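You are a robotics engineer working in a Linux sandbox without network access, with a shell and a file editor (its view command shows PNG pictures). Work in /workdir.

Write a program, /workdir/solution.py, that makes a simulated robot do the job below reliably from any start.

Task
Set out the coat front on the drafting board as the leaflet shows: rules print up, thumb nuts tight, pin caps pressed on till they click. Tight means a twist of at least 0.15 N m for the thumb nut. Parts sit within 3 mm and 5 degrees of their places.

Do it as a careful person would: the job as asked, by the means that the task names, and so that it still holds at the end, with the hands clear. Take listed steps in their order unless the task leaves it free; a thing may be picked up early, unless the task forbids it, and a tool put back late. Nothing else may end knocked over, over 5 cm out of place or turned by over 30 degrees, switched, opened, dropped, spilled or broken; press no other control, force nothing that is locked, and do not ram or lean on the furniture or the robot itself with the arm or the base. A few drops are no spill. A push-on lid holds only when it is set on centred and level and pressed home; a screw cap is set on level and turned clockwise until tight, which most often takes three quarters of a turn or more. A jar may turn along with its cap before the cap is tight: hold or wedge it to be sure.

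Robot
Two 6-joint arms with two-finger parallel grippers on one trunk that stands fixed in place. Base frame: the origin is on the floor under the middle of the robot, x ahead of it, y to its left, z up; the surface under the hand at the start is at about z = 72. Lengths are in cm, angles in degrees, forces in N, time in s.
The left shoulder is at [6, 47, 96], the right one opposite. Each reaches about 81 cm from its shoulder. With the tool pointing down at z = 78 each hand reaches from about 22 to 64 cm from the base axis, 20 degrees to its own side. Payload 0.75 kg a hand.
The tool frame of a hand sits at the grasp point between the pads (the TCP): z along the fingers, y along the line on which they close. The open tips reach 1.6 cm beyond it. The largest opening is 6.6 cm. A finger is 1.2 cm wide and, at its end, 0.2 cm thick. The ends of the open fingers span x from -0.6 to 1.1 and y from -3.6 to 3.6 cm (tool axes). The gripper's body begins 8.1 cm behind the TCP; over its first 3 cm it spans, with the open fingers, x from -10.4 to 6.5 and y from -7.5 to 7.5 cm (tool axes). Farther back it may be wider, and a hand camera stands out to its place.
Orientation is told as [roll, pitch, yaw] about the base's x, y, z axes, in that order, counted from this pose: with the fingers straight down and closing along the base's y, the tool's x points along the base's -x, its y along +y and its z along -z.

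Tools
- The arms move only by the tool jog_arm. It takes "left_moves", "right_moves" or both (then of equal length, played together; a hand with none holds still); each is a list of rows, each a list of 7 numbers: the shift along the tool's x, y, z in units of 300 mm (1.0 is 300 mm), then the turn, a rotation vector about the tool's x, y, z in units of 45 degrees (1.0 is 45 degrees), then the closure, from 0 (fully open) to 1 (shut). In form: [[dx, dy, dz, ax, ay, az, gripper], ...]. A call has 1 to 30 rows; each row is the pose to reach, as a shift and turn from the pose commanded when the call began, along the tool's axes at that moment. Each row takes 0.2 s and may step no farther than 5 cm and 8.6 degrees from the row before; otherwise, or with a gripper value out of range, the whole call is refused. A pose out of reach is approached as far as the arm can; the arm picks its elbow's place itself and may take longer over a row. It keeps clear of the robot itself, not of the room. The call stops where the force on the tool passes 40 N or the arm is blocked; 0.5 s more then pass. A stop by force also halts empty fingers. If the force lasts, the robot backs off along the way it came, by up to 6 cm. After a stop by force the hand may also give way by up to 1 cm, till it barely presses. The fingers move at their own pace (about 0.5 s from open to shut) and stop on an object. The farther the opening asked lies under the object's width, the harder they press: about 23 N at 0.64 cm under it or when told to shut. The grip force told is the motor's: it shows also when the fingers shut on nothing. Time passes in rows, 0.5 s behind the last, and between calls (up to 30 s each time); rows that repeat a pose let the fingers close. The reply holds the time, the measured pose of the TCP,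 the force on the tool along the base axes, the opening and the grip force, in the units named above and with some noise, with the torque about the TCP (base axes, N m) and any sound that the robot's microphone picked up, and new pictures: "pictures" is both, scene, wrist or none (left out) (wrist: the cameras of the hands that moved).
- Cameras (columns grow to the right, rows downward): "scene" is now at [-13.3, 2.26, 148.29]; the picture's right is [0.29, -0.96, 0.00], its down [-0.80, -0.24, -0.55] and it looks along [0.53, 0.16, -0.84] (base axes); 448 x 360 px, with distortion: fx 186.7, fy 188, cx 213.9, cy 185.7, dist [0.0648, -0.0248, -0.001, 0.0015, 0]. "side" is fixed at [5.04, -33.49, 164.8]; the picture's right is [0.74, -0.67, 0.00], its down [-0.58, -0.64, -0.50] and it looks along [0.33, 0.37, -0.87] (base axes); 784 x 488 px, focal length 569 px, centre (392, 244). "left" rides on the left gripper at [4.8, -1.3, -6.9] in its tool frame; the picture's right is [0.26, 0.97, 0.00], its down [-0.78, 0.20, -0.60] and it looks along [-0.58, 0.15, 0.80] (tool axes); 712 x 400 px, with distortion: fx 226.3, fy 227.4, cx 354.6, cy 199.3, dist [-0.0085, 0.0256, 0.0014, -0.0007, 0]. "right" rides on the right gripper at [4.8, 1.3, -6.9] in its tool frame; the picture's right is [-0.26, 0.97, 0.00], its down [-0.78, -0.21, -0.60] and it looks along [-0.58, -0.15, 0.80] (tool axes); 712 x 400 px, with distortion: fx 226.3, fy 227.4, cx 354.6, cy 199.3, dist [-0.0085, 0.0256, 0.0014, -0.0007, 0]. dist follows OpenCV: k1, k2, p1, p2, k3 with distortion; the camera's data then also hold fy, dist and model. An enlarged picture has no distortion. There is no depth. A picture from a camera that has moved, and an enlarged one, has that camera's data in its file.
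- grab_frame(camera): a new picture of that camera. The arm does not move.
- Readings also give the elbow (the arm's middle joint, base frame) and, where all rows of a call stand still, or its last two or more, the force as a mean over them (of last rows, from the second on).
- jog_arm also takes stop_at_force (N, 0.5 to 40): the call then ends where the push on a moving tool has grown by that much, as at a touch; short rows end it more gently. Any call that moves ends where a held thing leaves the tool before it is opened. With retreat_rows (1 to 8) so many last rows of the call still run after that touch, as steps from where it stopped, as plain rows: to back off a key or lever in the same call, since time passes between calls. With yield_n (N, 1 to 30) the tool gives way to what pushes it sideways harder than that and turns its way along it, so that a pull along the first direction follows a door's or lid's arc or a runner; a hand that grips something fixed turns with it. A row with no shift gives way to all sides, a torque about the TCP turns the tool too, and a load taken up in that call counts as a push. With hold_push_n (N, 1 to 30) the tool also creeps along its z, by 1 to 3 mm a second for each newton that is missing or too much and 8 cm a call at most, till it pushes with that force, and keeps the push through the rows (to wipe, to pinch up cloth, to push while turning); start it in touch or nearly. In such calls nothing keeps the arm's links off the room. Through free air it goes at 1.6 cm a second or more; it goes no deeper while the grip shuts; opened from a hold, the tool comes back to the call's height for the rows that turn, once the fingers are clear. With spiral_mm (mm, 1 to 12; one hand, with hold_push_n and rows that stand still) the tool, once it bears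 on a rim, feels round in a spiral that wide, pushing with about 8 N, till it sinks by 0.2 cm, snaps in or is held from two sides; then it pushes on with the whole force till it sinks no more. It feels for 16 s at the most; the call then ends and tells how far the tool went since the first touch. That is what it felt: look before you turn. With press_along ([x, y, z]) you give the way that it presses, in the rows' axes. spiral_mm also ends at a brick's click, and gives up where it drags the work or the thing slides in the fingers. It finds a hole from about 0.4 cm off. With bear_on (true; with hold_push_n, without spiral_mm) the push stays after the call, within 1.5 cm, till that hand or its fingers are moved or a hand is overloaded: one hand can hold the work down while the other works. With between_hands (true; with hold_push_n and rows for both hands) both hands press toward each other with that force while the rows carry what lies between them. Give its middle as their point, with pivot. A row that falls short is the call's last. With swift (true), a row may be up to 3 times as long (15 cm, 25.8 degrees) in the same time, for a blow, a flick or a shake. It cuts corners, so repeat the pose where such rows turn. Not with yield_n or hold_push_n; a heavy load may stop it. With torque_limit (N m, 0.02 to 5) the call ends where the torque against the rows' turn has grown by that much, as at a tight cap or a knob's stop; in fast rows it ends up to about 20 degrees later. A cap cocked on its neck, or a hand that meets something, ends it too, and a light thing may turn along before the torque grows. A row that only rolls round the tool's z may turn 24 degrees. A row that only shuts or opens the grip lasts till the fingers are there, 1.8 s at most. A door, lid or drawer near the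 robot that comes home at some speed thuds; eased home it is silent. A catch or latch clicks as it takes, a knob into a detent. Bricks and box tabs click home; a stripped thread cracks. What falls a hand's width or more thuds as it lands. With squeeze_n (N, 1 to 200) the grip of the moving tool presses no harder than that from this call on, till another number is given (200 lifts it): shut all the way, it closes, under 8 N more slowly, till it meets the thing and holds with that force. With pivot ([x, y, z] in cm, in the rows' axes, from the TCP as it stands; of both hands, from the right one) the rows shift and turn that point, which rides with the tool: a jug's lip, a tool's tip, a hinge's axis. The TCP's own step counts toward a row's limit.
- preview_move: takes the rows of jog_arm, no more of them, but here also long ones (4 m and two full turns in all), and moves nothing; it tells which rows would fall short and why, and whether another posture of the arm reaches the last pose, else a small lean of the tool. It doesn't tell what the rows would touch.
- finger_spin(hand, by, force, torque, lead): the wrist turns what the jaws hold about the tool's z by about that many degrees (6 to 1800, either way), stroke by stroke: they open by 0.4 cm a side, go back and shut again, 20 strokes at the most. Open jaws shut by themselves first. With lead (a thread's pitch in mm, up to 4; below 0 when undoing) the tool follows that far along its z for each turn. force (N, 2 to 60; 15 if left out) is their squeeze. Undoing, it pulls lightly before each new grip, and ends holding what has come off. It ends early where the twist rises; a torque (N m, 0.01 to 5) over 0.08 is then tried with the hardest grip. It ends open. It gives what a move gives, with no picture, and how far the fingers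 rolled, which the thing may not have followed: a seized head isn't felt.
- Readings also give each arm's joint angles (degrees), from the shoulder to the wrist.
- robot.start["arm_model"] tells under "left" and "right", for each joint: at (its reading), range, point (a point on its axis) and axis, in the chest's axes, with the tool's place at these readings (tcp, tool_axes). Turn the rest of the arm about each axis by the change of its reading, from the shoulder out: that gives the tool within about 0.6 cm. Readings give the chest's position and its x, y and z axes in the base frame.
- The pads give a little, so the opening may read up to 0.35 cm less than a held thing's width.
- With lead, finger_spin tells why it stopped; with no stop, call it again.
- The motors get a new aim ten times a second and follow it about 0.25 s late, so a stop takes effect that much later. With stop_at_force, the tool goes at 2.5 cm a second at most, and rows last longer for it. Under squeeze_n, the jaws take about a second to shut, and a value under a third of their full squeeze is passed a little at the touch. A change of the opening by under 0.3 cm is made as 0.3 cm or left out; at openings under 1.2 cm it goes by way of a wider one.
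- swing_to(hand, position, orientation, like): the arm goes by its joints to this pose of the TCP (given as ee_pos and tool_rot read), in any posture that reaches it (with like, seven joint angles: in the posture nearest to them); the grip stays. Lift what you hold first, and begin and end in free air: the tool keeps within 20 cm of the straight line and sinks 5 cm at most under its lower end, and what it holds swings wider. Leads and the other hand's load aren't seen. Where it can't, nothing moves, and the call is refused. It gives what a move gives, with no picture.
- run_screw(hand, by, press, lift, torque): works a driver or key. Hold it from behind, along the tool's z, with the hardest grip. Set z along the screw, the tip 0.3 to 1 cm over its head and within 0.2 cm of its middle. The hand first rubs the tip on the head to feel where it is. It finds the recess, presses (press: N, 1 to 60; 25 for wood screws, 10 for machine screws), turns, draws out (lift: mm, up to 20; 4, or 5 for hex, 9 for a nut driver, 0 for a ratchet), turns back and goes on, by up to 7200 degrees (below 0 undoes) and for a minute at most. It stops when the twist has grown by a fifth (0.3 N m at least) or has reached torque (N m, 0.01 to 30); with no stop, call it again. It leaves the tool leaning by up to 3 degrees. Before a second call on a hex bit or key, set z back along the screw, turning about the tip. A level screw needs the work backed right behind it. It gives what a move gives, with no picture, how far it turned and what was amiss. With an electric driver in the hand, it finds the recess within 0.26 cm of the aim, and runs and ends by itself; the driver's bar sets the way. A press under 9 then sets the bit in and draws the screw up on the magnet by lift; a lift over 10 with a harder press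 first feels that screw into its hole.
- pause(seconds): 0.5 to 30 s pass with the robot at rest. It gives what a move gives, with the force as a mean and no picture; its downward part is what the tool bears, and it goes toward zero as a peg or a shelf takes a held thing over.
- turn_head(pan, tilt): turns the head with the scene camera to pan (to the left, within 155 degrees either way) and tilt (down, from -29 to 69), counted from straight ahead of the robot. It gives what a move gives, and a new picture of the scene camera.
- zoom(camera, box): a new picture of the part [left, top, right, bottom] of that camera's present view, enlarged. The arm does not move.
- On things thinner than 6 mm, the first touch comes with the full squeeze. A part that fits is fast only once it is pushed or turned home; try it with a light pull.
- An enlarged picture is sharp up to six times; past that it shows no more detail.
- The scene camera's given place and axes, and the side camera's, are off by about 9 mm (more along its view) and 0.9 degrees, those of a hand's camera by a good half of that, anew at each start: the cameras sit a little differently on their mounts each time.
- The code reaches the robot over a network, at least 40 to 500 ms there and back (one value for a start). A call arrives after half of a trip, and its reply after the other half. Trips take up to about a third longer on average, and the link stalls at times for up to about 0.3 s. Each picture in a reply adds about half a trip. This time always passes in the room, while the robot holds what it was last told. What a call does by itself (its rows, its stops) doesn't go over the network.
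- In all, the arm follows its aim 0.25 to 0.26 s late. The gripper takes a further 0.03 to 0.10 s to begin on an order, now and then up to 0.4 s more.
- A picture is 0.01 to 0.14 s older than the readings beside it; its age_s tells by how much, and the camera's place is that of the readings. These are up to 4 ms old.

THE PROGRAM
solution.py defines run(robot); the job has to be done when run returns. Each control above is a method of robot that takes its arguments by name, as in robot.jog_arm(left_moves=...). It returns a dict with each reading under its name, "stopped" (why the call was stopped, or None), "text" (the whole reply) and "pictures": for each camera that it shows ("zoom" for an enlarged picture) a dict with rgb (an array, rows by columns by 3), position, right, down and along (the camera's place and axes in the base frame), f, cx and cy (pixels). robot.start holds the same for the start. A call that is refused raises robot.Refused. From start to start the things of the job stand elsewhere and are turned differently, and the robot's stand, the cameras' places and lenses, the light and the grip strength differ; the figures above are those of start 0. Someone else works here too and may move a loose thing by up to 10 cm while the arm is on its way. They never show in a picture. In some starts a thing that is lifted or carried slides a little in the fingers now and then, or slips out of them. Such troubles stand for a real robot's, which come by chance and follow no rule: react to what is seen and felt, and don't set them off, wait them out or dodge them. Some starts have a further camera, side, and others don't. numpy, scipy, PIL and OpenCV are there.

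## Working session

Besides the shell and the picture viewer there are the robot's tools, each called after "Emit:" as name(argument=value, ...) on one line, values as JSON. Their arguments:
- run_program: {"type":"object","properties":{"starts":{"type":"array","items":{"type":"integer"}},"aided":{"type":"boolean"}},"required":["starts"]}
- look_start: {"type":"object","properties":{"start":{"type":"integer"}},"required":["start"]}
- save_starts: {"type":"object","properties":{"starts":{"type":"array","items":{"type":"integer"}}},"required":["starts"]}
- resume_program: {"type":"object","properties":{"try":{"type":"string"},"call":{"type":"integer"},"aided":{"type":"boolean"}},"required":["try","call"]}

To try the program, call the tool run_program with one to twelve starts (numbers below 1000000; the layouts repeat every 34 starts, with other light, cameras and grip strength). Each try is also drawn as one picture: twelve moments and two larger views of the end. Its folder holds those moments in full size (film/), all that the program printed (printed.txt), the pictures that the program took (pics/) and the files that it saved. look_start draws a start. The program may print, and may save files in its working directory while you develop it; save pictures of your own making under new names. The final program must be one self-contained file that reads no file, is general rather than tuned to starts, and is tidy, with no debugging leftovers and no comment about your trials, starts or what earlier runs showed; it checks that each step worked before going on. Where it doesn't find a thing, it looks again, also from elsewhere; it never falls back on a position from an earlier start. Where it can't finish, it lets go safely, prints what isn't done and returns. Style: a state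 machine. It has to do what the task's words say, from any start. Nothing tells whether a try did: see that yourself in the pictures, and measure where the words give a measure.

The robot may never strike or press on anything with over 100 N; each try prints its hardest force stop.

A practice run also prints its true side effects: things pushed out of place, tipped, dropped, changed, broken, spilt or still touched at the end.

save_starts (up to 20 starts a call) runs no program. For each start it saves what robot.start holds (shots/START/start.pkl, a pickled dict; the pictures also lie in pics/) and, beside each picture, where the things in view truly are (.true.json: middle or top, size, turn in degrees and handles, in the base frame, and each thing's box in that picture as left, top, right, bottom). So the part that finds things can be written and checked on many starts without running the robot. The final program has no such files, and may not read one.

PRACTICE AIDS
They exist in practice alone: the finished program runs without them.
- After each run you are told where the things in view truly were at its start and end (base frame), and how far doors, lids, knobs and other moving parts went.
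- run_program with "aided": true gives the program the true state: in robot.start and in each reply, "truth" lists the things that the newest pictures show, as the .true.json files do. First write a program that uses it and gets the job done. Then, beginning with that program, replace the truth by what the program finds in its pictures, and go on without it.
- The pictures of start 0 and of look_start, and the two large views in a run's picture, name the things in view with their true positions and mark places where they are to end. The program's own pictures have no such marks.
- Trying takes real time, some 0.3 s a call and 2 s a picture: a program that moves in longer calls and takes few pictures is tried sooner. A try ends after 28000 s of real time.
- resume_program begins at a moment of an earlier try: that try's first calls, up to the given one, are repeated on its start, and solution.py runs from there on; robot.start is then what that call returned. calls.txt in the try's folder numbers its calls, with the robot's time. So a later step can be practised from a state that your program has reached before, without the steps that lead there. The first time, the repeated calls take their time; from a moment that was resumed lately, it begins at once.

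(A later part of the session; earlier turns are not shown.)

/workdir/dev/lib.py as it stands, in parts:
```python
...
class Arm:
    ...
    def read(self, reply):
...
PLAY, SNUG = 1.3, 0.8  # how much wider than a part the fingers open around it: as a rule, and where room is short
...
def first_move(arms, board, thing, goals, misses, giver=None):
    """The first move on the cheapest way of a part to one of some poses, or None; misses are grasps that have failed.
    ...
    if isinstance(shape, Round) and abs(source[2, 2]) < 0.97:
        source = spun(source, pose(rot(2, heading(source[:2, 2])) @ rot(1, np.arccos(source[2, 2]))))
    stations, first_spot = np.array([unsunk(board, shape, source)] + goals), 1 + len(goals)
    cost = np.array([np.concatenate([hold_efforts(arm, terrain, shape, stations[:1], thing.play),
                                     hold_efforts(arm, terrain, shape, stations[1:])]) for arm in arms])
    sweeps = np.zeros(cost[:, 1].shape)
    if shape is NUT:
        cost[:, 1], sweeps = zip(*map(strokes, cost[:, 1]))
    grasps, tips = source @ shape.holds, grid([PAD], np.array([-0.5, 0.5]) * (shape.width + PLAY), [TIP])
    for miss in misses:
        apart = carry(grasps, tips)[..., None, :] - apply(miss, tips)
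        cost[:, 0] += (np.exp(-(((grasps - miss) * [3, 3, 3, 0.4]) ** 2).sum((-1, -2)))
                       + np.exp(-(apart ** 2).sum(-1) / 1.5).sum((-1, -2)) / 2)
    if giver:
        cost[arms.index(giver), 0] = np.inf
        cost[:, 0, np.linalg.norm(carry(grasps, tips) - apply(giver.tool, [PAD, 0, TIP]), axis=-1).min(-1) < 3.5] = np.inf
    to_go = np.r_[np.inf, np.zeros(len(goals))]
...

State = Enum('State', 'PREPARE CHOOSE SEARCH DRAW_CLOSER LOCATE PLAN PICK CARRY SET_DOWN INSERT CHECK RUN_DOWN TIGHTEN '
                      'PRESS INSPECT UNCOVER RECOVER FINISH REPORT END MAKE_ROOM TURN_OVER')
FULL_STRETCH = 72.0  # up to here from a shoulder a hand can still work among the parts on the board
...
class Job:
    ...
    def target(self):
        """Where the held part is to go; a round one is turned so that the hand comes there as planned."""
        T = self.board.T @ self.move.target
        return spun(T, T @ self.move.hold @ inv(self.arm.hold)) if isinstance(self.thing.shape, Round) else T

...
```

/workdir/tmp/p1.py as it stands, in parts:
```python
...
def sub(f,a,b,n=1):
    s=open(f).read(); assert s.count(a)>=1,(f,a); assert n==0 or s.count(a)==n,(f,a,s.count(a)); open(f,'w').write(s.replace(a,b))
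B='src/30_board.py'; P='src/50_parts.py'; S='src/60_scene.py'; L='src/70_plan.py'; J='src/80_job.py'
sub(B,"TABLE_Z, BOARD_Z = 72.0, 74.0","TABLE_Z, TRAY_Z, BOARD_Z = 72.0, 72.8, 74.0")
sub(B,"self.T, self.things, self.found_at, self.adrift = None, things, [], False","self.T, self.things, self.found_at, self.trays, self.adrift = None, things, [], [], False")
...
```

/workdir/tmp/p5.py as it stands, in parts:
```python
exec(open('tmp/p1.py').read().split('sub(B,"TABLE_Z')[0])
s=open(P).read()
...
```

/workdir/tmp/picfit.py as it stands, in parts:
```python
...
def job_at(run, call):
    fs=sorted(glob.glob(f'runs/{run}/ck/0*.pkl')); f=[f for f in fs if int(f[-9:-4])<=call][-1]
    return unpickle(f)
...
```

Emit:
run_program(starts=[6,17,64])

```text
start 6: the program ran to its end; ended at 650 s after 261 calls; force stops 0; side effects: none; picture: runs/049_start6/film.png
truly, at the start (base frame, cm): drafting board middle [39.0, 17.8, 74.2], turned -92.0 degrees; long drafting rule middle [45.2, 56.7, 73.8], turned 1.0 degrees; long drafting rule middle [45.3, 51.5, 73.8], turned 1.0 degrees; top line rule middle [45.6, 41.1, 73.8], turned 1.0 degrees; chest line rule middle [51.0, -11.0, 73.8], turned 0.0 degrees; waist line rule middle [51.0, -6.0, 73.8], turned 0.0 degrees; pocket line rule middle [51.0, -16.0, 73.8], turned 0.0 degrees; lapel rule middle [45.5, 46.3, 73.8], turned 1.0 degrees; armhole template middle [51.6, -23.1, 73.8], turned 0.0 degrees; button peg middle [31.7, -3.9, 74.3], turned 175.0 degrees; button peg middle [27.0, -11.1, 73.5], turned 111.0 degrees; thumb nut middle [39.5, -6.5, 73.5], turned 90.0 degrees; thumb nut middle [39.5, -12.5, 73.5], turned 90.0 degrees; thumb nut middle [39.5, -18.5, 73.5], turned 90.0 degrees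; thumb nut middle [40.9, -25.2, 73.5], turned -9.0 degrees; pin cap middle [34.8, -5.9, 73.6], turned 90.0 degrees
truly, at the end (base frame, cm): drafting board middle [39.0, 17.8, 74.2], turned -92.0 degrees; long drafting rule middle [45.2, 56.7, 73.8], turned 1.0 degrees; long drafting rule middle [45.3, 51.5, 73.8], turned 1.0 degrees; top line rule middle [38.5, 4.3, 74.9], turned -3.0 degrees; chest line rule middle [51.0, -11.0, 73.8], turned 0.0 degrees; waist line rule middle [51.0, -6.0, 73.8], turned 0.0 degrees; pocket line rule middle [51.0, -16.0, 73.8], turned 0.0 degrees; lapel rule middle [35.4, 14.7, 74.9], turned 104.0 degrees; armhole template middle [51.6, -23.1, 73.8], turned 0.0 degrees; button peg middle [31.7, -3.9, 74.3], turned 175.0 degrees; button peg middle [27.0, -11.1, 73.5], turned 111.0 degrees; thumb nut middle [39.5, -6.5, 73.5], turned 90.0 degrees; thumb nut middle [39.5, -12.5, 73.5], turned 90.0 degrees; thumb nut middle [39.5, -18.5, 73.5], turned 90.0 degrees; thumb nut middle [40.9, -25.2, 73.5], turned -9.0 degrees; pin cap middle [34.8, -5.9, 73.6], turned 90.0 degrees
Not done: 2 x long rule, 1 x top rule, 1 x chest rule, 1 x waist rule, 1 x pocket rule, 1 x lapel rule, 1 x armhole template, 4 x thumb nut, 5 x pin cap, 2 x button peg

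start 17: the program ran to its end; ended at 630 s after 285 calls; force stops 0; side effects: none; picture: runs/049_start17/film.png
truly, at the start (base frame, cm): drafting board middle [41.0, 21.5, 74.2], turned -93.0 degrees; long drafting rule middle [41.5, 61.7, 73.8], turned 1.0 degrees; long drafting rule middle [41.6, 56.5, 73.8], turned 1.0 degrees; top line rule middle [41.9, 46.1, 73.8], turned 1.0 degrees; chest line rule middle [51.0, -6.0, 73.8], turned 0.0 degrees; waist line rule middle [51.0, -1.0, 73.8], turned 0.0 degrees; pocket line rule middle [51.0, -11.0, 73.8], turned 0.0 degrees; lapel rule middle [41.7, 51.3, 73.8], turned 1.0 degrees; armhole template middle [51.6, -18.1, 73.8], turned 0.0 degrees; button peg middle [28.3, -9.4, 74.3], turned -102.0 degrees; button peg middle [37.4, -23.2, 73.5], turned -173.0 degrees; thumb nut middle [39.5, -1.5, 73.5], turned 90.0 degrees; thumb nut middle [39.5, -7.5, 73.5], turned 90.0 degrees; thumb nut middle [39.5, -13.5, 73.5], turned 90.0 degrees; thumb nut middle [39.5, -19.5, 73.5], turned 90.0 degrees; pin cap middle [34.8, -0.9, 73.6], turned 90.0 degrees
truly, at the end (base frame, cm): drafting board middle [41.0, 21.5, 74.2], turned -93.0 degrees; long drafting rule middle [41.5, 61.7, 73.8], turned 1.0 degrees; long drafting rule middle [41.6, 56.5, 73.8], turned 1.0 degrees; top line rule middle [41.9, 46.1, 73.8], turned 1.0 degrees; chest line rule middle [51.0, -6.0, 73.8], turned 0.0 degrees; waist line rule middle [41.4, 28.6, 74.2], turned -3.0 degrees; pocket line rule middle [51.0, -11.0, 73.8], turned 0.0 degrees; lapel rule middle [41.7, 51.3, 73.8], turned 1.0 degrees; armhole template middle [45.6, 13.4, 74.2], turned -93.0 degrees; button peg middle [28.3, -9.4,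 74.3], turned -103.0 degrees; button peg middle [37.4, -23.2, 73.5], turned -173.0 degrees; thumb nut middle [39.5, -1.5, 73.5], turned 90.0 degrees; thumb nut middle [39.5, -7.5, 73.5], turned 90.0 degrees; thumb nut middle [39.5, -13.5, 73.5], turned 90.0 degrees; thumb nut middle [39.5, -19.5, 73.5], turned 90.0 degrees; pin cap middle [34.8, -0.9, 73.6], turned 90.0 degrees
Not done: 2 x long rule, 1 x top rule, 1 x chest rule, 1 x waist rule, 1 x pocket rule, 1 x lapel rule, 1 x armhole template, 4 x thumb nut, 5 x pin cap, 2 x button peg

start 64: the program ran to its end; ended at 784 s after 464 calls; force stops 0; side effects: none; picture: runs/049_start64/film.png
truly, at the start (base frame, cm): drafting board middle [44.9, 20.4, 74.2], turned -90.0 degrees; long drafting rule middle [42.0, 60.2, 73.8], turned 10.0 degrees; long drafting rule middle [42.9, 55.1, 73.8], turned 10.0 degrees; top line rule middle [44.7, 44.9, 73.8], turned 10.0 degrees; chest line rule middle [51.0, -6.0, 73.8], turned 0.0 degrees; waist line rule middle [51.0, -1.0, 73.8], turned 0.0 degrees; pocket line rule middle [51.0, -11.0, 73.8], turned 0.0 degrees; lapel rule middle [43.8, 50.0, 73.8], turned 10.0 degrees; armhole template middle [51.6, -18.1, 73.8], turned 0.0 degrees; button peg middle [48.3, -23.0, 73.5], turned 89.0 degrees; button peg middle [28.7, -1.5, 73.6], turned -81.0 degrees; thumb nut middle [39.5, -1.5, 73.5], turned 90.0 degrees; thumb nut middle [39.5, -7.5, 73.5], turned 90.0 degrees; thumb nut middle [39.5, -13.5, 73.5], turned 90.0 degrees; thumb nut middle [39.5, -19.5, 73.5], turned 90.0 degrees; pin cap middle [35.8, -1.5, 73.6], turned 121.0 degrees
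truly, at the end (base frame, cm): drafting board middle [44.9, 20.4, 74.2], turned -90.0 degrees; long drafting rule middle [42.0, 60.2, 73.8], turned 10.0 degrees; long drafting rule middle [51.4, 19.8, 74.5], turned -90.0 degrees; top line rule middle [44.8, 6.9, 74.2], turned 0.0 degrees; chest line rule middle [51.0, -6.0, 73.8], turned 0.0 degrees; waist line rule middle [51.0, -1.0, 73.8], turned 0.0 degrees; pocket line rule middle [51.0, -11.0, 73.8], turned 0.0 degrees; lapel rule middle [43.8, 50.0, 73.8], turned 10.0 degrees; armhole template middle [51.6, -18.1, 73.8], turned 0.0 degrees; button peg middle [48.3, -23.0, 73.5], turned 89.0 degrees; button peg middle [28.7, -1.5, 73.6], turned -81.0 degrees; thumb nut middle [39.5, -1.5, 73.5], turned 90.0 degrees; thumb nut middle [39.5, -7.5, 73.5], turned 90.0 degrees; thumb nut middle [39.5, -13.5, 73.5], turned 90.0 degrees; thumb nut middle [39.5, -19.5, 73.5], turned 90.0 degrees; pin cap middle [35.8, -1.5, 73.6], turned 121.0 degrees
Not done: 2 x long rule, 1 x top rule, 1 x chest rule, 1 x waist rule, 1 x pocket rule, 1 x lapel rule, 1 x armhole template, 4 x thumb nut, 5 x pin cap, 2 x button peg
```

```bash
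cd /workdir; for s in 6 17 64; do echo "=== $s"; grep -E "FAKE|SETBACK|MISHAP|CRASH|faces|way out|slid|plan|locate|INSERT|flat|STATE|^\[" runs/049_start$s/out.txt | cut -c1-190 | tail -70; done
```

```text
=== 6
39 top rule locate 0.98 1.00 [45.74 40.12 73.54] [-0.03  0.18 -0.32 -0.   -0.01  0.03]
FAKE flip
plan left final [16.75  3.83 13.16] tilts [35, 55] hold [-2.89  0.    1.4 ] sweep 0 [6.75 1.8  4.95 0.  ]
plan right [11.99  2.49  0.  ] tilts [44, 45] hold [ 4.97 -0.    1.72] [11.02  4.    3.69  3.32]
!! SETBACK in TURN_OVER top rule -> CARRY
!! SETBACK in SET_DOWN top rule -> INSPECT
44 top rule locate 0.98 1.00 [40.89  4.67 73.97] [ 0.13 -1.46 -0.27 -0.14 -0.03 -0.32]
plan right final [ 8.76  3.46 13.16] tilts [40, 50] hold [ 0.78 -0.    1.76] sweep 0 [7.82 3.76 4.06 0.  ]
plan left [ 7.51 -2.51  0.  ] tilts [45, 45] hold [ 4.97 -0.    1.72] [10.41  3.53  3.54  3.34]
!! SETBACK in TURN_OVER top rule -> CARRY
!! SETBACK in SET_DOWN top rule -> INSPECT
49 top rule locate 0.98 1.00 [36.21  9.41 73.94] [ 1.24 -1.09 -0.62  0.06 -0.13  0.34]
plan left final [13.5  0.   0.5] tilts [0, 0] hold [-2.72  0.    1.55] sweep 0 [0.34 0.21 0.13 0.  ]
== checkpoint call 178 t 490.6 INSERT 0 top rule
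  INSERT top rule 0 True shift 0 off 0.09 height 0.69 of 0.85 [-0.48  0.07  0.69]
FAKE done top rule
54 lapel rule locate 0.97 1.00 [45.69 45.29 73.53] [-0.31  0.75 -0.64 -0.01  0.23 -0.11]
plan left final [ 3.2  -3.45  1.  ] tilts [0, 0] hold [-4.18  0.    1.55] sweep 0 [0.88 0.46 0.42 0.  ]
FAKE gap True
58 lapel rule locate 0.51 1.00 [39.79 35.26 72.84] [ 3.21  0.61 -3.44  0.16  3.91  0.09]
!! SETBACK in LOCATE lapel rule -> CHOOSE
  flat 0.79 -> 0.97 sunk 1.15 [-6.93  0.11  1.19 -0.09 -5.82 -1.06]
61 lapel rule locate 0.97 0.53 [39.31 35.13 71.98] [-10.12   1.21  -6.4   -0.24 -10.16  -1.24]
way out 200 [1.29 1.29 1.29 1.3  1.3 ] [ 5.5  -0.25  0.  ]
  slide left tilt 5 [-1.73  0.82 -0.08  0.17 -0.04 -0.07] [-1.   1.5  5. ]
  slide [-1.23  0.72 -0.28  0.17 -0.04 -0.07] [-8.4  0.8  9.9]
  slid [65.31 -5.41  0.12 -0.16 -0.07  0.14] [-9.4  0.6  4.9]
!! SETBACK in MAKE_ROOM lapel rule -> LOCATE
  flat 0.88 -> 0.86 sunk 0.05 [-0.95  0.01 -0.25 -0.06 -1.31  0.17]
62 lapel rule locate 0.86 1.00 [43.27 34.87 72.  ] [-15.44  -0.08   0.14   0.     0.     0.  ]
plan left final [ 3.2  -3.45  1.  ] tilts [10, 10] hold [9.91 0.   1.57] sweep 0 [6.54 3.91 2.63 0.  ]
== checkpoint call 244 t 625.8 INSERT 0 lapel rule
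  INSERT lapel rule 0 True shift 0 off 0.18 height 0.27 of 0.85 [ 0.27 -0.23]
FAKE done lapel rule
=== 17
28 waist rule locate 0.95 1.00 [50.53 -1.27 73.46] [ 0.06  0.35  0.12 -0.    0.64  0.12]
plan left final [-7.1  0.   0.5] tilts [20, 20] hold [-3.91  0.    1.54] sweep 0 [2.83 1.81 1.02 0.  ]
FAKE gap True
32 waist rule locate 0.68 1.00 [39.91  3.12 73.85] [-1.44 -0.17 -4.5  -0.02 -0.3   0.11]
plan left final [-7.1  0.   0.5] tilts [0, 5] hold [-1.49  0.    1.57] sweep 0 [0.64 0.35 0.28 0.  ]
!! SETBACK in PICK waist rule -> LOCATE
  flat 0.98 -> 0.97 sunk 0.14 [ 0.9   0.53  1.05  0.07  1.59 -0.65]
34 waist rule locate 0.97 0.54 [39.24  2.84 71.99] [ -6.65  -2.89 -18.6    0.28   4.56  -0.79]
way out 200 [2.13 2.13 2.14 2.28 2.29] [-6.75 -0.25  0.  ]
  slide left tilt 0 [ 0.23 -0.26 -0.28  0.11 -0.02 -0.14] [-9.4 13.2  3.9]
  slide [ 1.   -1.06 -0.22 -0.09  0.01  0.17] [-9.4 11.4  8.2]
  slid [-76.57  -3.56  -0.41  -0.33  -0.11   0.05] [ 5.8 -6.7 -3.4]
!! SETBACK in MAKE_ROOM waist rule -> LOCATE
  flat 0.98 -> 0.98 sunk 0.10 [ 0.37  0.13  1.43  0.04  0.83 -0.06]
35 waist rule locate 0.98 1.00 [33.97  2.52 71.96] [14.75 -0.63 -0.23 -0.    0.    0.59]
way out 200 [1.4  1.41 1.43 1.49 1.52] [-1.5  1.   0. ]
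  slide left tilt 5 [ 1.34 -1.68  0.14 -0.06 -0.04  0.1 ] [-8.4 11.1  5.1]
  slide [ 1.51 -2.41 -0.28 -0.26 -0.24  0.17] [ 4.3 -6.8  7.8]
  slid [-16.69  11.54   0.04  -0.76  -0.47   0.24] [  8.2 -10.5  -1.1]
!! SETBACK in MAKE_ROOM waist rule -> LOCATE
  flat 0.98 -> 0.96 sunk 0.02 [0.42 0.57 1.36 0.04 0.45 0.14]
36 waist rule locate 0.96 0.61 [32.51  3.52 71.98] [ 0.42 -0.02  0.15 -0.   -0.   -0.12]
plan left final [-7.1  0.   0.5] tilts [10, 10] hold [6.53 0.   1.57] sweep 0 [3.65 1.83 1.82 0.  ]
== checkpoint call 137 t 333.1 INSERT 0 waist rule
  INSERT waist rule 0 True shift 0 off 0.07 height -0.20 of 0.85 [-0.2  -0.26]
FAKE done waist rule
  faces 0.98 0.18
41 armhole template locate 0.98 0.94 [ 51.26 -16.8   73.54] [-0.71  0.18  1.2   0.6   0.15  0.09]
FAKE flip
plan right final [13.04  2.32 15.75] tilts [35, 56] hold [-2.82 -3.15  1.78] sweep 0 [7.6  2.67 4.93 0.  ]
plan left [12.15 -0.89  0.  ] tilts [56, 40] hold [1.27 2.58 1.76] [13.4   7.37  2.81  3.22]
!! SETBACK in TURN_OVER armhole template -> CARRY
!! SETBACK in SET_DOWN armhole template -> INSPECT
  faces 0.92 0.17
46 armhole template locate 0.92 0.95 [38.87  8.92 73.98] [ 0.34 -1.3  -0.24  0.79 -0.71 -1.06]
plan left final [29.01  3.15 15.75] tilts [35, 56] hold [0.64 2.98 1.4 ] sweep 0 [7.35 2.22 5.13 0.  ]
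!! SETBACK in TURN_OVER armhole template -> CARRY
!! SETBACK in SET_DOWN armhole template -> INSPECT
  faces 0.91 0.16
50 armhole template locate 0.91 0.94 [38.76  9.31 73.98] [-1.19  3.56  0.33  0.64 -0.86  5.52]
plan left final [29.01  3.15 15.75] tilts [45, 48] hold [1.16 2.67 1.72] sweep 0 [8.41 4.56 3.85 0.  ]
!! SETBACK in PICK armhole template -> LOCATE
  faces 0.92 0.16
52 armhole template locate 0.92 0.92 [38.76  9.31 73.97] [ 0.07  0.04  0.11  0.81 -0.69  0.  ]
plan right final [29.01  3.15 11.75] tilts [40, 55] hold [-3.7   2.67  1.76] sweep 0 [8.58 3.85 4.73 0.  ]
plan left [ 7.49 -5.56  0.  ] tilts [51, 45] hold [ 0.33 -3.02  1.72] [11.08  4.56  3.34  3.17]
!! SETBACK in TURN_OVER armhole template -> CARRY
!! SETBACK in SET_DOWN armhole template -> INSPECT
  faces 0.95 0.21
57 armhole template locate 0.95 1.00 [34.52 14.07 73.96] [ 1.15  1.19 -0.39  0.71 -1.68  5.84]
plan left final [7.8 6.5 1. ] tilts [2, 0] hold [ 3.01 -1.55  1.55] sweep 0 [0.66 0.42 0.24 0.  ]
== checkpoint call 271 t 614.0 INSERT 0 armhole template
  INSERT armhole template 0 True shift 0 off 0.09 height -0.31 of 0.85 [-0.31 -0.37]
FAKE done armhole template
=== 64
28 top rule locate 0.98 1.00 [45.99 45.62 73.54] [-0.04 -0.29 -0.35  0.01 -0.03 -0.01]
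plan left final [13.5 -0.   0.5] tilts [0, 0] hold [-2.72  0.    1.55] sweep 0 [0.34 0.21 0.14 0.  ]
FAKE gap True
  flat 0.98 -> 0.98 sunk 0.00 [ 0.    0.03  0.26  0.    0.02 -0.  ]
33 top rule locate 0.98 1.00 [46.17 39.42 71.99] [-0.08 -0.22  0.25 -0.    0.   -0.05]
way out 200 [1.4  1.41 1.42 1.43 1.43] [8.   0.75 0.  ]
  slide left tilt 10 [ 1.55 -0.15  0.23  0.11 -0.29 -0.28] [-8.2  3.2  7.9]
  slide [ 2.33 -0.59  0.01  0.01 -0.5  -0.11] [ 2.5 -1.3  7.5]
  slid [96.18  6.42  0.12  0.06 -0.24 -0.08] [-7.2 -1.   4.7]
!! SETBACK in MAKE_ROOM top rule -> LOCATE
  flat 0.98 -> 0.98 sunk 0.00 [ 0.01  0.05  0.34  0.   -0.08  0.01]
34 top rule locate 0.98 1.00 [52.05 39.84 71.99] [-21.17  -3.27  -0.04  -0.    -0.    -0.1 ]
way out 200 [0.53 0.53 0.54 0.54 0.54] [ 1.75 -0.25  0.  ]
  slide left tilt 5 [ 1.05  0.08  0.22 -0.02 -0.36  0.19] [-9.3  1.   4. ]
  slide [ 2.12  0.04 -0.1  -0.13 -0.56  0.29] [-11.4   1.7  10.4]
  slid [25.84 -3.63 -0.16 -0.11 -0.34 -0.33] [-12.3   1.1   6.8]
!! SETBACK in MAKE_ROOM top rule -> LOCATE
  flat 0.98 -> 0.98 sunk 0.00 [-0.01  0.05  0.34  0.   -0.01  0.  ]
35 top rule locate 0.98 1.00 [53.81 39.58 71.99] [ 0.12 -0.16 -0.   -0.    0.   -0.22]
plan left final [13.5 -0.   0.5] tilts [10, 10] hold [7.18 0.   1.68] sweep 0 [4.21 1.58 2.63 0.  ]
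== checkpoint call 143 t 335.4 INSERT 0 top rule
  INSERT top rule 0 True shift 0 off 0.08 height 1.89 of 0.85 [1.89 1.48 1.01]
  INSERT top rule 1 True shift 0 off 0.15 height 2.21 of 0.85 [2.21 2.03 1.82]
  INSERT top rule 2 True shift 0.35 off 0.60 height 1.91 of 0.85 [1.42 1.65 1.91]
  INSERT top rule 3 True shift -0.35 off 0.19 height 1.53 of 0.85 [1.53 1.19 0.8 ]
  INSERT top rule 4 True shift -0.35 off 0.28 height 1.83 of 0.85 [1.77 1.8  1.83]
  INSERT top rule 5 True shift 0.65 off 0.75 height 2.73 of 0.85 [2.73 2.39 2.01]
!! SETBACK in INSERT top rule -> CARRY
!! SETBACK in SET_DOWN top rule -> INSPECT
  flat 0.98 -> 0.98 sunk 0.00 [ 0.    0.03  0.23  0.    0.   -0.  ]
51 top rule locate 0.98 1.00 [53.87 39.65 71.99] [ 0.34  0.78  0.01 -0.    0.    0.16]
plan left final [13.5 -0.   0.5] tilts [10, 10] hold [6.16 0.   1.68] sweep 0 [5.78 3.54 2.24 0.  ]
== checkpoint call 258 t 459.1 INSERT 0 top rule
  INSERT top rule 0 True shift 0 off 0.13 height 1.82 of 0.85 [1.82 1.33 0.78]
  INSERT top rule 1 True shift 0 off 0.21 height 2.15 of 0.85 [2.15 2.13 2.11]
  INSERT top rule 2 True shift 0 off 0.14 height 0.93 of 0.85 [0.93 0.93 0.93]
  INSERT top rule 3 True shift 0.35 off 0.56 height 1.88 of 0.85 [1.88 1.85 1.81]
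  INSERT top rule 4 True shift -0.35 off 0.31 height 0.84 of 0.85 [0.84 0.68 0.51]
FAKE done top rule
64 long rule locate 0.99 1.00 [44.02 55.81 73.53] [-0.46 -0.7  -0.16 -0.   -0.   -0.03]
FAKE flip
plan left final [29.07 -5.11 19.43] tilts [35, 55] hold [-0.62  0.    1.4 ] sweep 0 [7.39 2.05 5.34 0.  ]
plan right [-3.02 -2.5   0.  ] tilts [45, 45] hold [11.76 -0.    1.72] [15.61  4.79  6.65  4.17]
!! SETBACK in TURN_OVER long rule -> CARRY
!! SETBACK in SET_DOWN long rule -> INSPECT
69 long rule locate 0.97 1.00 [44.13 24.2  73.98] [ 1.46  0.65 -0.23 -0.06 -0.   -0.31]
plan left final [ 12.84 -16.8   19.43] tilts [45, 45] hold [ 0.9  -0.    1.72] sweep 0 [7.42 3.87 3.56 0.  ]
!! SETBACK in TURN_OVER long rule -> CARRY
!! SETBACK in SET_DOWN long rule -> INSPECT
73 long rule locate 0.99 1.00 [44.1  24.5  74.04] [-0.97  4.71 -0.16 -0.29 -0.01  0.44]
plan left final [29.07 -5.11 19.43] tilts [35, 55] hold [-0.62 -0.    1.4 ] sweep 0 [7.51 2.17 5.34 0.  ]
plan right [-3.02 -2.5   0.  ] tilts [46, 45] hold [11.76 -0.    1.72] [15.68  4.84  6.67  4.17]
!! SETBACK in TURN_OVER long rule -> CARRY
!! SETBACK in SET_DOWN long rule -> INSPECT
78 long rule locate 0.97 1.00 [43.94 23.77 73.98] [-0.39 -3.59 -0.23  0.15  0.    0.01]
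plan left final [0.5 6.5 0. ] tilts [0, 0] hold [-1.48  0.    1.55] sweep 0 [1.29 0.73 0.56 0.  ]
== checkpoint call 445 t 762.9 INSERT 0 long rule
  INSERT long rule 0 True shift 0 off 0.13 height 0.46 of 1.35 [-0.12 -0.    0.2   0.46]
FAKE done long rule
```

```bash
cd /workdir; grep -n "hold_costs" src/*.py; sed -n 1,200p src/50_parts.py
```

```text
src/50_parts.py:102:        self.holds, self.hold_costs = self.grasps()
src/50_parts.py:231:        self.hold_costs = (8 * above + 12 * (depth < 0)).ravel()
src/70_plan.py:151:    best = cost.min(-1) + shape.hold_costs / 2
src/70_plan.py:156:        best = cost.min(-1) + shape.hold_costs / 2


# ----------------------------------------------------------------------------
# What the parts look like. A part's frame: middle of its underside, z up
# ----------------------------------------------------------------------------

SPINS = np.arange(0, -360, -10) * DEG  # clockwise, as a nut is screwed on
TICK = 0.3175  # from one tick of a rule's scale to the next


class Shape:
    """An edge model with a colour: log red and log blue over green, which sheen pales and glare may whiten."""
    OUTLINE, CREASE, HOLE, BARE = range(4)
    shade = 0.0  # how much darker it may be where it is expected than where it is sought

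    def __init__(self, name, chroma, palest, levels=(0, 9), glare=0.0):
        self.name, self.chroma = name, np.array(chroma, np.float32)
        self.palest, self.levels, self.glare = palest, levels, glare
        self.kind, self.guises = self, [self]  # the part as it belongs, and the shapes by which it is sought

    def likeness(self, logs, slack=1.0):
        chroma, level = logs[..., ::2] - logs[..., 1:2], logs.mean(-1)
        share = np.clip(chroma @ self.chroma / (self.chroma @ self.chroma + 1e-9), self.palest, 1.5)
        darkest, brightest = self.levels[0] - self.shade * (slack > 1), self.levels[1]
        off = ((chroma - share[..., None] * self.chroma) ** 2).sum(-1) + (level - np.clip(level, darkest, brightest)) ** 2
        spread = slack * (0.09 + 0.07 * share * np.linalg.norm(self.chroma))
        like = np.exp(-0.5 * off / spread ** 2) * np.minimum(0.3 + share, 1) ** 2
        return like if slack == 1 else np.maximum(like, self.glare * np.clip((logs.min(-1) - 4.95) / 0.35, 0, 1))

    def tint(self, view, points):
        """How like the colour the picture is at those of the points that it shows."""
        points = points[view.shows(points)]
        if not len(points):
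            return 0.0
        return float(self.likeness(view.sample(view.log, view.project(points)[None]), 1.7).mean())

    def image(self, view):
        return view.log

    def score(self, profiles, at, kinds, scale):
        logs = cv2.blur(profiles, (3, 1))
        level, like = np.exp(logs), self.likeness(logs, 2.3)
        bright = level.mean(-1)
        step = np.linalg.norm(level[:, at - 2] - level[:, at + 2], axis=-1)
        inside, outside = np.maximum(like[:, at - 4], like[:, at - 7]), like[:, at + 5]
        member = np.clip(inside * 3, 0.4, 1)
        darker = np.clip(3 * (1 - bright[:, at + 3] / bright[:, at - 3]), 0, 1)
        gate = np.choose(kinds[:, None], [member * np.clip(1.3 - outside / (inside + 0.02), 0.2, 1),
                                          member * 0.6, member * (0.3 + 0.7 * darker), np.full(inside.shape, 0.5)])
        contrast = step / (np.maximum(bright[:, at - 4], bright[:, at + 4]) + 20)
        return step, np.clip((contrast - 0.04) / 0.2, 0, 1) * gate

    def fit(self, view, T, prior, reaches, anchor=None):
        fit = fit_edges(view, self, T, prior, reaches, anchor)
        fit.merit = self.merit(view, fit) if fit.seen else 0.0
        fit.inputs = (self.name, T, prior, reaches, anchor, fit.T, fit.merit)  #D
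        return fit

    def best_fit(self, view, T, prior, starts=8, reaches=(6, 3, 2)):
        """The best of several fits begun around T, as far off as the prior allows."""
        random = np.random.default_rng(0)
        best = self.fit(view, T, prior, reaches)
        for jolt in random.multivariate_normal(np.zeros(6), np.linalg.inv(prior), starts):
            if best.merit < 0.9:
                best = max(best, self.fit(view, nudged(T, jolt), prior, reaches, T))
        return best

    def middle_of(self, T):
        return apply(T, self.middle)

    def on_table(self, T):
        return apply(T, self.hull)[:, 2].min() < TABLE_Z + 0.45

    def doubt(self, T, level, height, degrees):
        """Information matrix of a resting part's pose that is known to within so many cm and degrees."""
        lever = twists_about(self.middle_of(T), T[:3, :3], T[:3, 3])
        lever[:3, :3] = np.eye(3)
        spread = np.r_[level, level, height, np.minimum(self.looseness * degrees, 15) * DEG]
        return np.linalg.inv(lever * spread ** 2 @ lever.T)


class Plate(Shape):
    """A flat rule with holes, as seen from one of its faces; other is the shape that the opposite face shows."""
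    height, shade = 0.5, 0.9
    leeway = 0.25  # how much too high the fingers may take it

    def __init__(self, name, outline, spine, width, holes, *colour, other=None):
        super().__init__(name, *colour)
        self.outline, self.spine, self.width = outline, np.array(spine), width
        self.holes = np.c_[holes, np.zeros((len(holes), 2))]
        self.rim = polyline(outline, 0.3, True)
        self.bores = np.vstack([polyline(circle(hole[:2], 0.355, 12, 0, -2 * np.pi), 1, True) for hole in self.holes])
        self.radius = np.linalg.norm(outline, axis=1).max()
        cells = grid(np.arange(-15, 15, 0.13), np.arange(-5, 5, 0.13), [self.height])
        depth = np.array([cv2.pointPolygonTest(np.float32(outline), (x, y), True) for x, y, _ in cells])
        self.surface, self.inner = cells[depth > 0], cells[depth > 0.25][::11]
        self.middle = self.surface.mean(0) - UP * self.height / 2
        self.hull = self.rim[::4, :3]
        self.straight = len(outline) == 4
        self.reversible = self.straight and abs(sum(holes)) < 0.1
        self.looseness = np.array([0.05 if self.straight else 0.4, 0.6, 1])
        self.holds, self.hold_costs = self.grasps()
        self.other = other or Plate(name, outline[::-1] * [1, -1], self.spine * [1, -1], width, holes, *colour, other=self)
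        self.kind, self.guises = other or self, [self] if self.straight else [self, self.other]

    def grasps(self):
        """Tool poses, in the part's frame, that pinch it edge to edge, and what speaks against each."""
        at, flip, tilt = grid(np.arange(len(self.spine)), [0, 180], np.arange(-50, 51, 5)).T
        yaw = heading(np.gradient(self.spine, axis=0).T)[at] + flip * DEG
        R = tool_down(yaw, tilt * DEG)
        tips = np.c_[self.spine[at], FINGER[-1, 1] * np.abs(np.sin(tilt * DEG)) - 0.05]
        unseen = ((tips[:, None] - self.hull) * rot(2, yaw)[:, None, :, 0]).sum(2).max(1) - 5.5
        offset = np.linalg.norm(tips[:, :2] - self.middle[:2], axis=1)
        return poses(R, tips - R @ [PAD, 0, TIP])[:, None], (offset / 6) ** 2 + np.maximum(unseen, 0) / 8

    def edges(self, view, T):
        top, bottom = (view.project(apply(T, self.rim[:, :3] + z * UP)) for z in (self.height, 0))
        facing = ((apply(inv(T), view.camera[:3, 3]) - self.rim[:, :3]) * self.rim[:, 6:]).sum(1) > 0
        run = view.project(apply(T, self.rim[:, :3] + 0.01 * self.rim[:, 3:6])) - bottom
        depth = np.abs(((top - bottom) * run[:, ::-1]) @ [1, -1]) / (np.linalg.norm(run, axis=1) + 1e-9)
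        deep = facing & (depth > 3)
        groups = [(self.rim[~facing], 1, self.OUTLINE), (self.rim[facing & ~deep], 0.5, self.OUTLINE),
                  (self.rim[deep], 0, self.OUTLINE), (self.rim[deep], 1, self.CREASE), (self.bores, 1, self.HOLE)]
        return visible(view, T, [(rows + np.r_[0, 0, share * self.height, np.zeros(6)], kind) for rows, share, kind in groups])

    def merit(self, view, fit):
        """From 0 to 1: how well outline, holes and colour bear the fit out."""
        outline, holes = (fit.agrees[fit.kinds == kind] for kind in (self.OUTLINE, self.HOLE))
        fit.in_sight = len(outline) / len(self.rim)
        fit.parts = outline.sum() / (len(outline) + 2), holes.sum() / (len(holes) + 1), self.tint(view, apply(fit.T, self.inner))  #D
        return (outline.sum() / (len(outline) + 2) * min(1.0, 0.4 + 0.85 * hole_share(fit))
                * min(1.0, 0.3 + 1.3 * self.tint(view, apply(fit.T, self.inner))))

    def shows_scale(self, view, T):
        """Whether the ticks of the printed scale show along one of the edges."""
        xs = np.arange(self.holes[0, 0] + 0.8, self.holes[-1, 0] - 0.8, 0.04)
        points = apply(T, grid([-0.8, -0.7, -0.6, 0.6, 0.7, 0.8], xs, [self.height])[:, [1, 0, 2]])
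        rows = view.sample(view.log.mean(-1), view.project(points).reshape(6, -1, 2)).reshape(2, 3, -1).mean(1)
        seen = view.shows(points).reshape(2, 3, -1).all(1)
        ripple = np.clip(rows - cv2.GaussianBlur(rows, (0, 1), 8), -0.15, 0.15) * seen
        waves = np.exp(2j * np.pi * np.outer(xs, np.linspace(0.97, 1.03, 20)) / TICK)
        log('  scale', self.name, np.abs(ripple @ waves).max(1) / (seen.sum(1) + 1) * 1000, seen.sum(1))  #D
        return (np.abs(ripple @ waves).max(1) / (seen.sum(1) + 1)).max() > 0.006

    def paint(self, mask, view, T):
        for z in (0, self.height):
            fill(mask, view.project(apply(T, self.rim[:, :3] + z * UP)))

    def guesses(self, view, centre, half):
        """Poses within half of centre at which the colour matches the outline; best first."""
        scale, size = 3, int(3 * self.radius + 6)
        plan, points = likeness_plan(self, view, centre + self.height * UP, half + size / scale, scale)
        found = []
        for yaw in np.arange(0, 180 if self.straight else 360, 4) * DEG if (plan > 0.3).sum() > 30 else ():
            drawing = np.zeros((2 * size + 1, 2 * size + 1), np.float32)
            fill(drawing, (self.outline @ rot(2, yaw)[:2, :2].T * scale)[:, ::-1] + size)
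            around = cv2.dilate(drawing, np.ones((5, 5))) - drawing
            match = cv2.matchTemplate(plan, drawing / drawing.sum() - 0.8 * around / around.sum(), cv2.TM_CCORR)
            found += [(value, yaw, points[row + size, column + size]) for value, row, column in peaks(match, 2, 5)]
        result = []
        for value, yaw, point in sorted(found, key=lambda entry: -entry[0]):
            if value > 0.06 and len(result) < 4 and all(np.linalg.norm(point - T[:3, 3]) > 2.5 for T in result):
                result.append(flat(*point[:2], centre[2], yaw))
        return result

    def detect(self, view, centre, half):
        """Fits of the part within half of centre, which is at the height of what it lies on."""
        fits = []
        for guess in self.guesses(view, centre, half):
            fit = self.fit(view, guess, self.doubt(guess, 1.5, 0.8, 6), (10, 5, 3, 2))
            if self.straight and fit.merit > 0.12:
                fit = self.slid(view, fit)
            fits.append(fit)
        return fits

    def laid_flat(self, view, fit):
        """For a rule that reaches down to the table: the fit that has it lie flat there, unless that is much worse."""
        eye, holes = view.camera[:3, 3], self.holes[[0, -1]] + self.height * UP
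        rays = apply(fit.T, holes) - eye
        seen = eye + rays * (TABLE_Z + self.height - eye[2]) / rays[:, 2:]
        R = rot(2, heading(seen[1] - seen[0]))
        prior = np.diag(np.array([0.4, 0.25, 0.02, 0.05 * DEG, 0.05 * DEG, 1 * DEG]) ** -2)
        level = self.best_fit(view, pose(R, seen.mean(0) - R @ holes.mean(0)), prior, 8, (6, 3, 2))
        sunk = max(0, TABLE_Z - 0.2 - apply(fit.T, self.hull)[:, 2].min())
        log('  flat %.2f -> %.2f' % (fit.merit, level.merit), 'sunk %.2f' % sunk, tw(twist_between(fit.T, level.T)))  #D
        return level if level.merit > fit.merit - 0.1 - 0.3 * sunk else fit

    def slid(self, view, fit):
        """The best fit of a straight rule that is slid along itself, or turned end for end."""
        steps = np.arange(-6, 6.1, 0.15)
        ring = np.c_[circle((0, 0), 0.6, 8), np.full(8, self.height)]
        end = np.abs(self.outline[0, 0])
        marks = [(hole + self.height * UP, hole + ring) for hole in self.holes]
        marks += [([side * (end + 0.45), 0, self.height], [[side * (end - 0.3), 0, self.height]]) for side in (-1, 1)]
        for T in [fit.T] + [fit.T @ flat(0, 0, 0, np.pi)] * (not self.reversible):
            contrast = np.zeros(len(steps))
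            for bare, coloured in marks:
                points = apply(T, np.vstack([bare, coloured]) + steps[:, None, None] * [1, 0, 0])
                like = self.likeness(logs := view.sample(view.log, view.project(points)), 1.7)
                apart = np.minimum(np.abs(logs[:, 1:] - logs[:, :1]).max(2), 0.4)
```

```bash
cd /workdir; cat build.py; cat src/debug.py; sed -n 1,40p src/10_geometry.py
```

```text
import sys,glob,re
# build.py [experiment.py | --final]: joins src/NN_*.py into solution.py
text=''.join(open(f).read() for f in sorted(glob.glob('/workdir/src/[0-9]*.py')))
arg=sys.argv[1] if len(sys.argv)>1 else ''
if arg=='--final':
    text=''.join(l for l in text.splitlines(True) if not l.rstrip().endswith('#D'))
else:
    text+=open('/workdir/src/debug.py').read()
    open('/workdir/dev/lib.py','w').write(text)
    if arg: text+='\n'+(open('/workdir/dev/x_base.py').read() if 'main' not in arg else '')+open(arg).read()
open('/workdir/solution.py','w').write(text)
compile(text,'solution.py','exec')
print(len(text.splitlines()),'lines')

import pickle, time, os, sys, traceback
np.set_printoptions(precision=2, suppress=True, linewidth=200)
_OUT = open('out.txt', 'a') if not os.environ.get('OFFLINE') else None
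_MOVES = []
_N = [0]
def log(*a):
    print(*a, file=_OUT, flush=True)
def lean(T): return round(np.arccos(np.clip(-T[2, 2], -1, 1)) / DEG)
def tw(d): return np.r_[d[:3] * 10, d[3:] / DEG]
def trace_move(arm, before, goal, terms, moved, free):
    _MOVES.append((arm.name, before, goal, arm.q, arm.command, terms, moved, free, arm.reply['time'], arm.force, arm.slack.x.copy()))
def dump(name, obj):
    pickle.dump(obj, open(name, 'wb'))
def keep(view, tag, *fits, **extra):
    view.marks = [f.marks for f in fits + (getattr(view, 'board_fit', None),) if hasattr(f, 'marks')]
    _N[0] += 1
    os.makedirs('v', exist_ok=True)
    d = {k: v for k, v in view.__dict__.items() if k in ('focal', 'centre', 'dist', 'told', 'camera', 'tool', 'opening', 'q', 'mount', 'marks')}
    d['png'] = cv2.imencode('.png', view.rgb[..., ::-1])[1]
    d.update(extra); d['inputs'] = [f.inputs for f in fits if hasattr(f, 'inputs')]
    dump('v/%04d_%s.pkl' % (_N[0], tag), d)
    return _N[0]
def load(f):
    d = pickle.load(open(f, 'rb'))
    v = View.__new__(View)
    v.__dict__.update(d); v.covered = None
    v.rgb = np.ascontiguousarray(cv2.imdecode(d['png'], 1)[..., ::-1])
    v.log = np.log(v.rgb.astype(np.float32) + 12)
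    return v
def drawn(v, z=1):
    im = cv2.resize(v.rgb[..., ::-1], None, fx=z, fy=z, interpolation=cv2.INTER_CUBIC)
    for u, ok in getattr(v, 'marks', []):
        for a, g in zip(u, ok):
            a = np.clip((a + .5) * z - .5, -50, 5000)
            cv2.circle(im, (int(round(a[0] * 16)), int(round(a[1] * 16))), 14, (255, 255, 0) if g else (0, 0, 255), -1, cv2.LINE_AA, 4)
    return im
class Counted:
    def __init__(self, robot):
        self._robot, self.start, self.Refused, self.n, self.last = robot, robot.start, robot.Refused, 0, robot.start
    def __getattr__(self, name):
        def call(**a):
            self.n += 1
            try: r = getattr(self._robot, name)(**a)
            except self.Refused as e:
                log('REFUSED', name, e); raise
            if 'left_joint angles' in r: self.last = {k: r.get(k) for k in ('time', 'left_joint angles', 'right_joint angles')}
            t = r['text']
            _TEXT.write('#%d %s %s\n%s\n' % (self.n, name, {k: (len(v), np.round(v[-1], 4).tolist()) if k.endswith('_moves') else v for k, v in a.items()}, t)); _TEXT.flush()
            return r
        return call
_TEXT = open('text.txt', 'a') if not os.environ.get('OFFLINE') else None
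def _key(r): return np.r_[r['time'], r['left_joint angles'], r['right_joint angles']]
def checkpoint(robot, state, tag=''):
    names = {id(v): k for k, v in globals().items() if isinstance(v, (type, Shape))}
    class P(pickle.Pickler):
        def persistent_id(self, o): return 'robot' if o is robot else ('drop' if isinstance(o, View) else names.get(id(o)))
    os.makedirs('ck', exist_ok=True)
    with open('ck/%05d.pkl' % robot.n, 'wb') as f: P(f).dump(state)
    with open('ck/index.txt', 'a') as f: print(robot.n, *_key(robot.last), file=f)
    log('== checkpoint call', robot.n, 't', robot.last['time'], tag)
def restore(robot):
    import glob
    if robot.start['time'] < 1: return None
    best = (9e9,)
    for f in glob.glob('/workdir/runs/*/ck/index.txt'):
        for row in np.loadtxt(f, ndmin=2):
            best = min(best, (np.abs(row[1:] - _key(robot.start)).sum(), f, int(row[0])))
    log('restore', best)
    robot.n = best[2]
    return unpickle(best[1].replace('index.txt', '%05d.pkl' % best[2]), robot)
def unpickle(path, robot=None):
    class U(pickle.Unpickler):
        def persistent_load(self, k): return robot if k == 'robot' else None if k == 'drop' else globals()[k]
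    job = U(open(path, 'rb')).load()
    job.board.__dict__.setdefault('trays', [])
    for t in job.things: t.__dict__.setdefault('play', PLAY)
    return job
STOP = [None]
def trace_state(job):
    r = job.robot
    if job.state.name in ('CHOOSE', 'TURN_OVER', 'TIGHTEN', 'RUN_DOWN', 'PRESS', 'PLAN', 'SEARCH', 'INSERT'): checkpoint(r, job, job.state.name + ' %d ' % sum(p.done for p in job.places) + (job.place.shape.name if job.place else ''))
    else: log('==', job.state.name, 'call', r.n, 't', r.last['time'])
    if STOP[0] and STOP[0](job): job.state = State.FINISH; STOP[0] = None
def debug_run(robot):
    robot = Counted(robot)
    job = restore(robot) or Job(robot)
    try: job.run()
    except Exception:
        log(traceback.format_exc()); print(traceback.format_exc()[-600:])
    dump('moves.pkl', _MOVES)
from collections import Counter, namedtuple
from copy import copy
from enum import Enum

import cv2
import numpy as np

cv2.setNumThreads(1)

# ----------------------------------------------------------------------------
# Rigid-body helpers (cm, radians; a twist is a shift and a turn in world axes)
# ----------------------------------------------------------------------------

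DEG = np.pi / 180
UP = np.array([0.0, 0.0, 1.0])
DOWNWARD = np.diag([-1.0, 1.0, -1.0])


def pose(R=np.eye(3), p=(0, 0, 0)):
    T = np.eye(4)
    T[:3, :3], T[:3, 3] = R, p
    return T


def inv(T):
    return pose(T[:3, :3].T, -T[:3, :3].T @ T[:3, 3])


def apply(T, points):
    return np.asarray(points, float) @ T[:3, :3].T + T[:3, 3]


def turn(vector):
    return cv2.Rodrigues(np.array(vector, float))[0]


def rot(axis, angle):
    """Rotation about axis 0, 1 or 2, for one angle or an array of them."""
    R = np.zeros(np.shape(angle) + (3, 3))
    i, j = (axis + 1) % 3, (axis + 2) % 3
```

```bash
cd /workdir; cp -r src src_049; python3 - <<'E'
exec(open('tmp/p1.py').read().split('sub(B,"TABLE_Z')[0])
sub(L,"""    grasps, tips = source @ shape.holds,""","""    if thing.play == SNUG:  # a rule that is fished up by its end had better be taken anew
        cost[:, 1:] += 2 * shape.hold_costs[:, None]
    grasps, tips = source @ shape.holds,""")
sub(J,"""State = Enum('State', 'PREPARE CHOOSE SEARCH DRAW_CLOSER LOCATE PLAN PICK CARRY SET_DOWN INSERT CHECK RUN_DOWN TIGHTEN '
                      'PRESS INSPECT UNCOVER RECOVER FINISH REPORT END MAKE_ROOM TURN_OVER')""","""State = Enum('State', 'PREPARE SEARCH DRAW_CLOSER CHOOSE LOCATE PLAN MAKE_ROOM PICK TURN_OVER CARRY SET_DOWN INSERT CHECK '
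                      'RUN_DOWN TIGHTEN PRESS INSPECT UNCOVER RECOVER FINISH REPORT END')""")
E
python3 build.py; cat > tmp/fl5.py <<'E'
import sys,time; sys.path[:0]=['tmp']
from picfit import *
import lib
for run in ("049_start64","049_start6","049_start17"):
    lines=open(f'runs/{run}/out.txt').read().splitlines()
    for i,l in enumerate(lines):
        if 'checkpoint' in l and ' PLAN ' in l:
            call=int(l.split()[3]); job=job_at(run,call)
            if job.thing.play==SNUG:
                m=first_move(job.hands.arms,job.board,job.thing,job.place.poses,[])
                print(run,call,job.thing.shape.name,m and (m.final,m.target[:3,3],m.hold[:3,3],np.array(first_move.note)))
E
timeout 400 python3 tmp/fl5.py 2>&1 | tail -20
```

```text
2537 lines
049_start64 105 top rule None
049_start64 117 top rule None
049_start64 128 top rule (np.False_, array([ 9.  , -2.52,  0.  ]), array([7.18, 0.  , 1.68]), array([6.94, 1.58, 1.5 , 3.86]))
049_start64 245 top rule (np.False_, array([ 9.  , -2.52,  0.  ]), array([7.18, 0.  , 1.68]), array([6.94, 1.58, 1.5 , 3.86]))
049_start6 222 lapel rule None
049_start6 231 lapel rule (np.False_, array([-1.48, -1.25,  0.  ]), array([9.91, 0.  , 1.57]), array([11.18,  3.91,  1.77,  5.5 ]))
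049_start17 102 waist rule None
049_start17 111 waist rule None
049_start17 119 waist rule (np.False_, array([12.02,  2.5 ,  0.  ]), array([6.53, 0.  , 1.57]), array([6.39, 1.83, 0.9 , 3.66]))
```

```bash
cd /workdir; python3 build.py
```

```text
2537 lines
```

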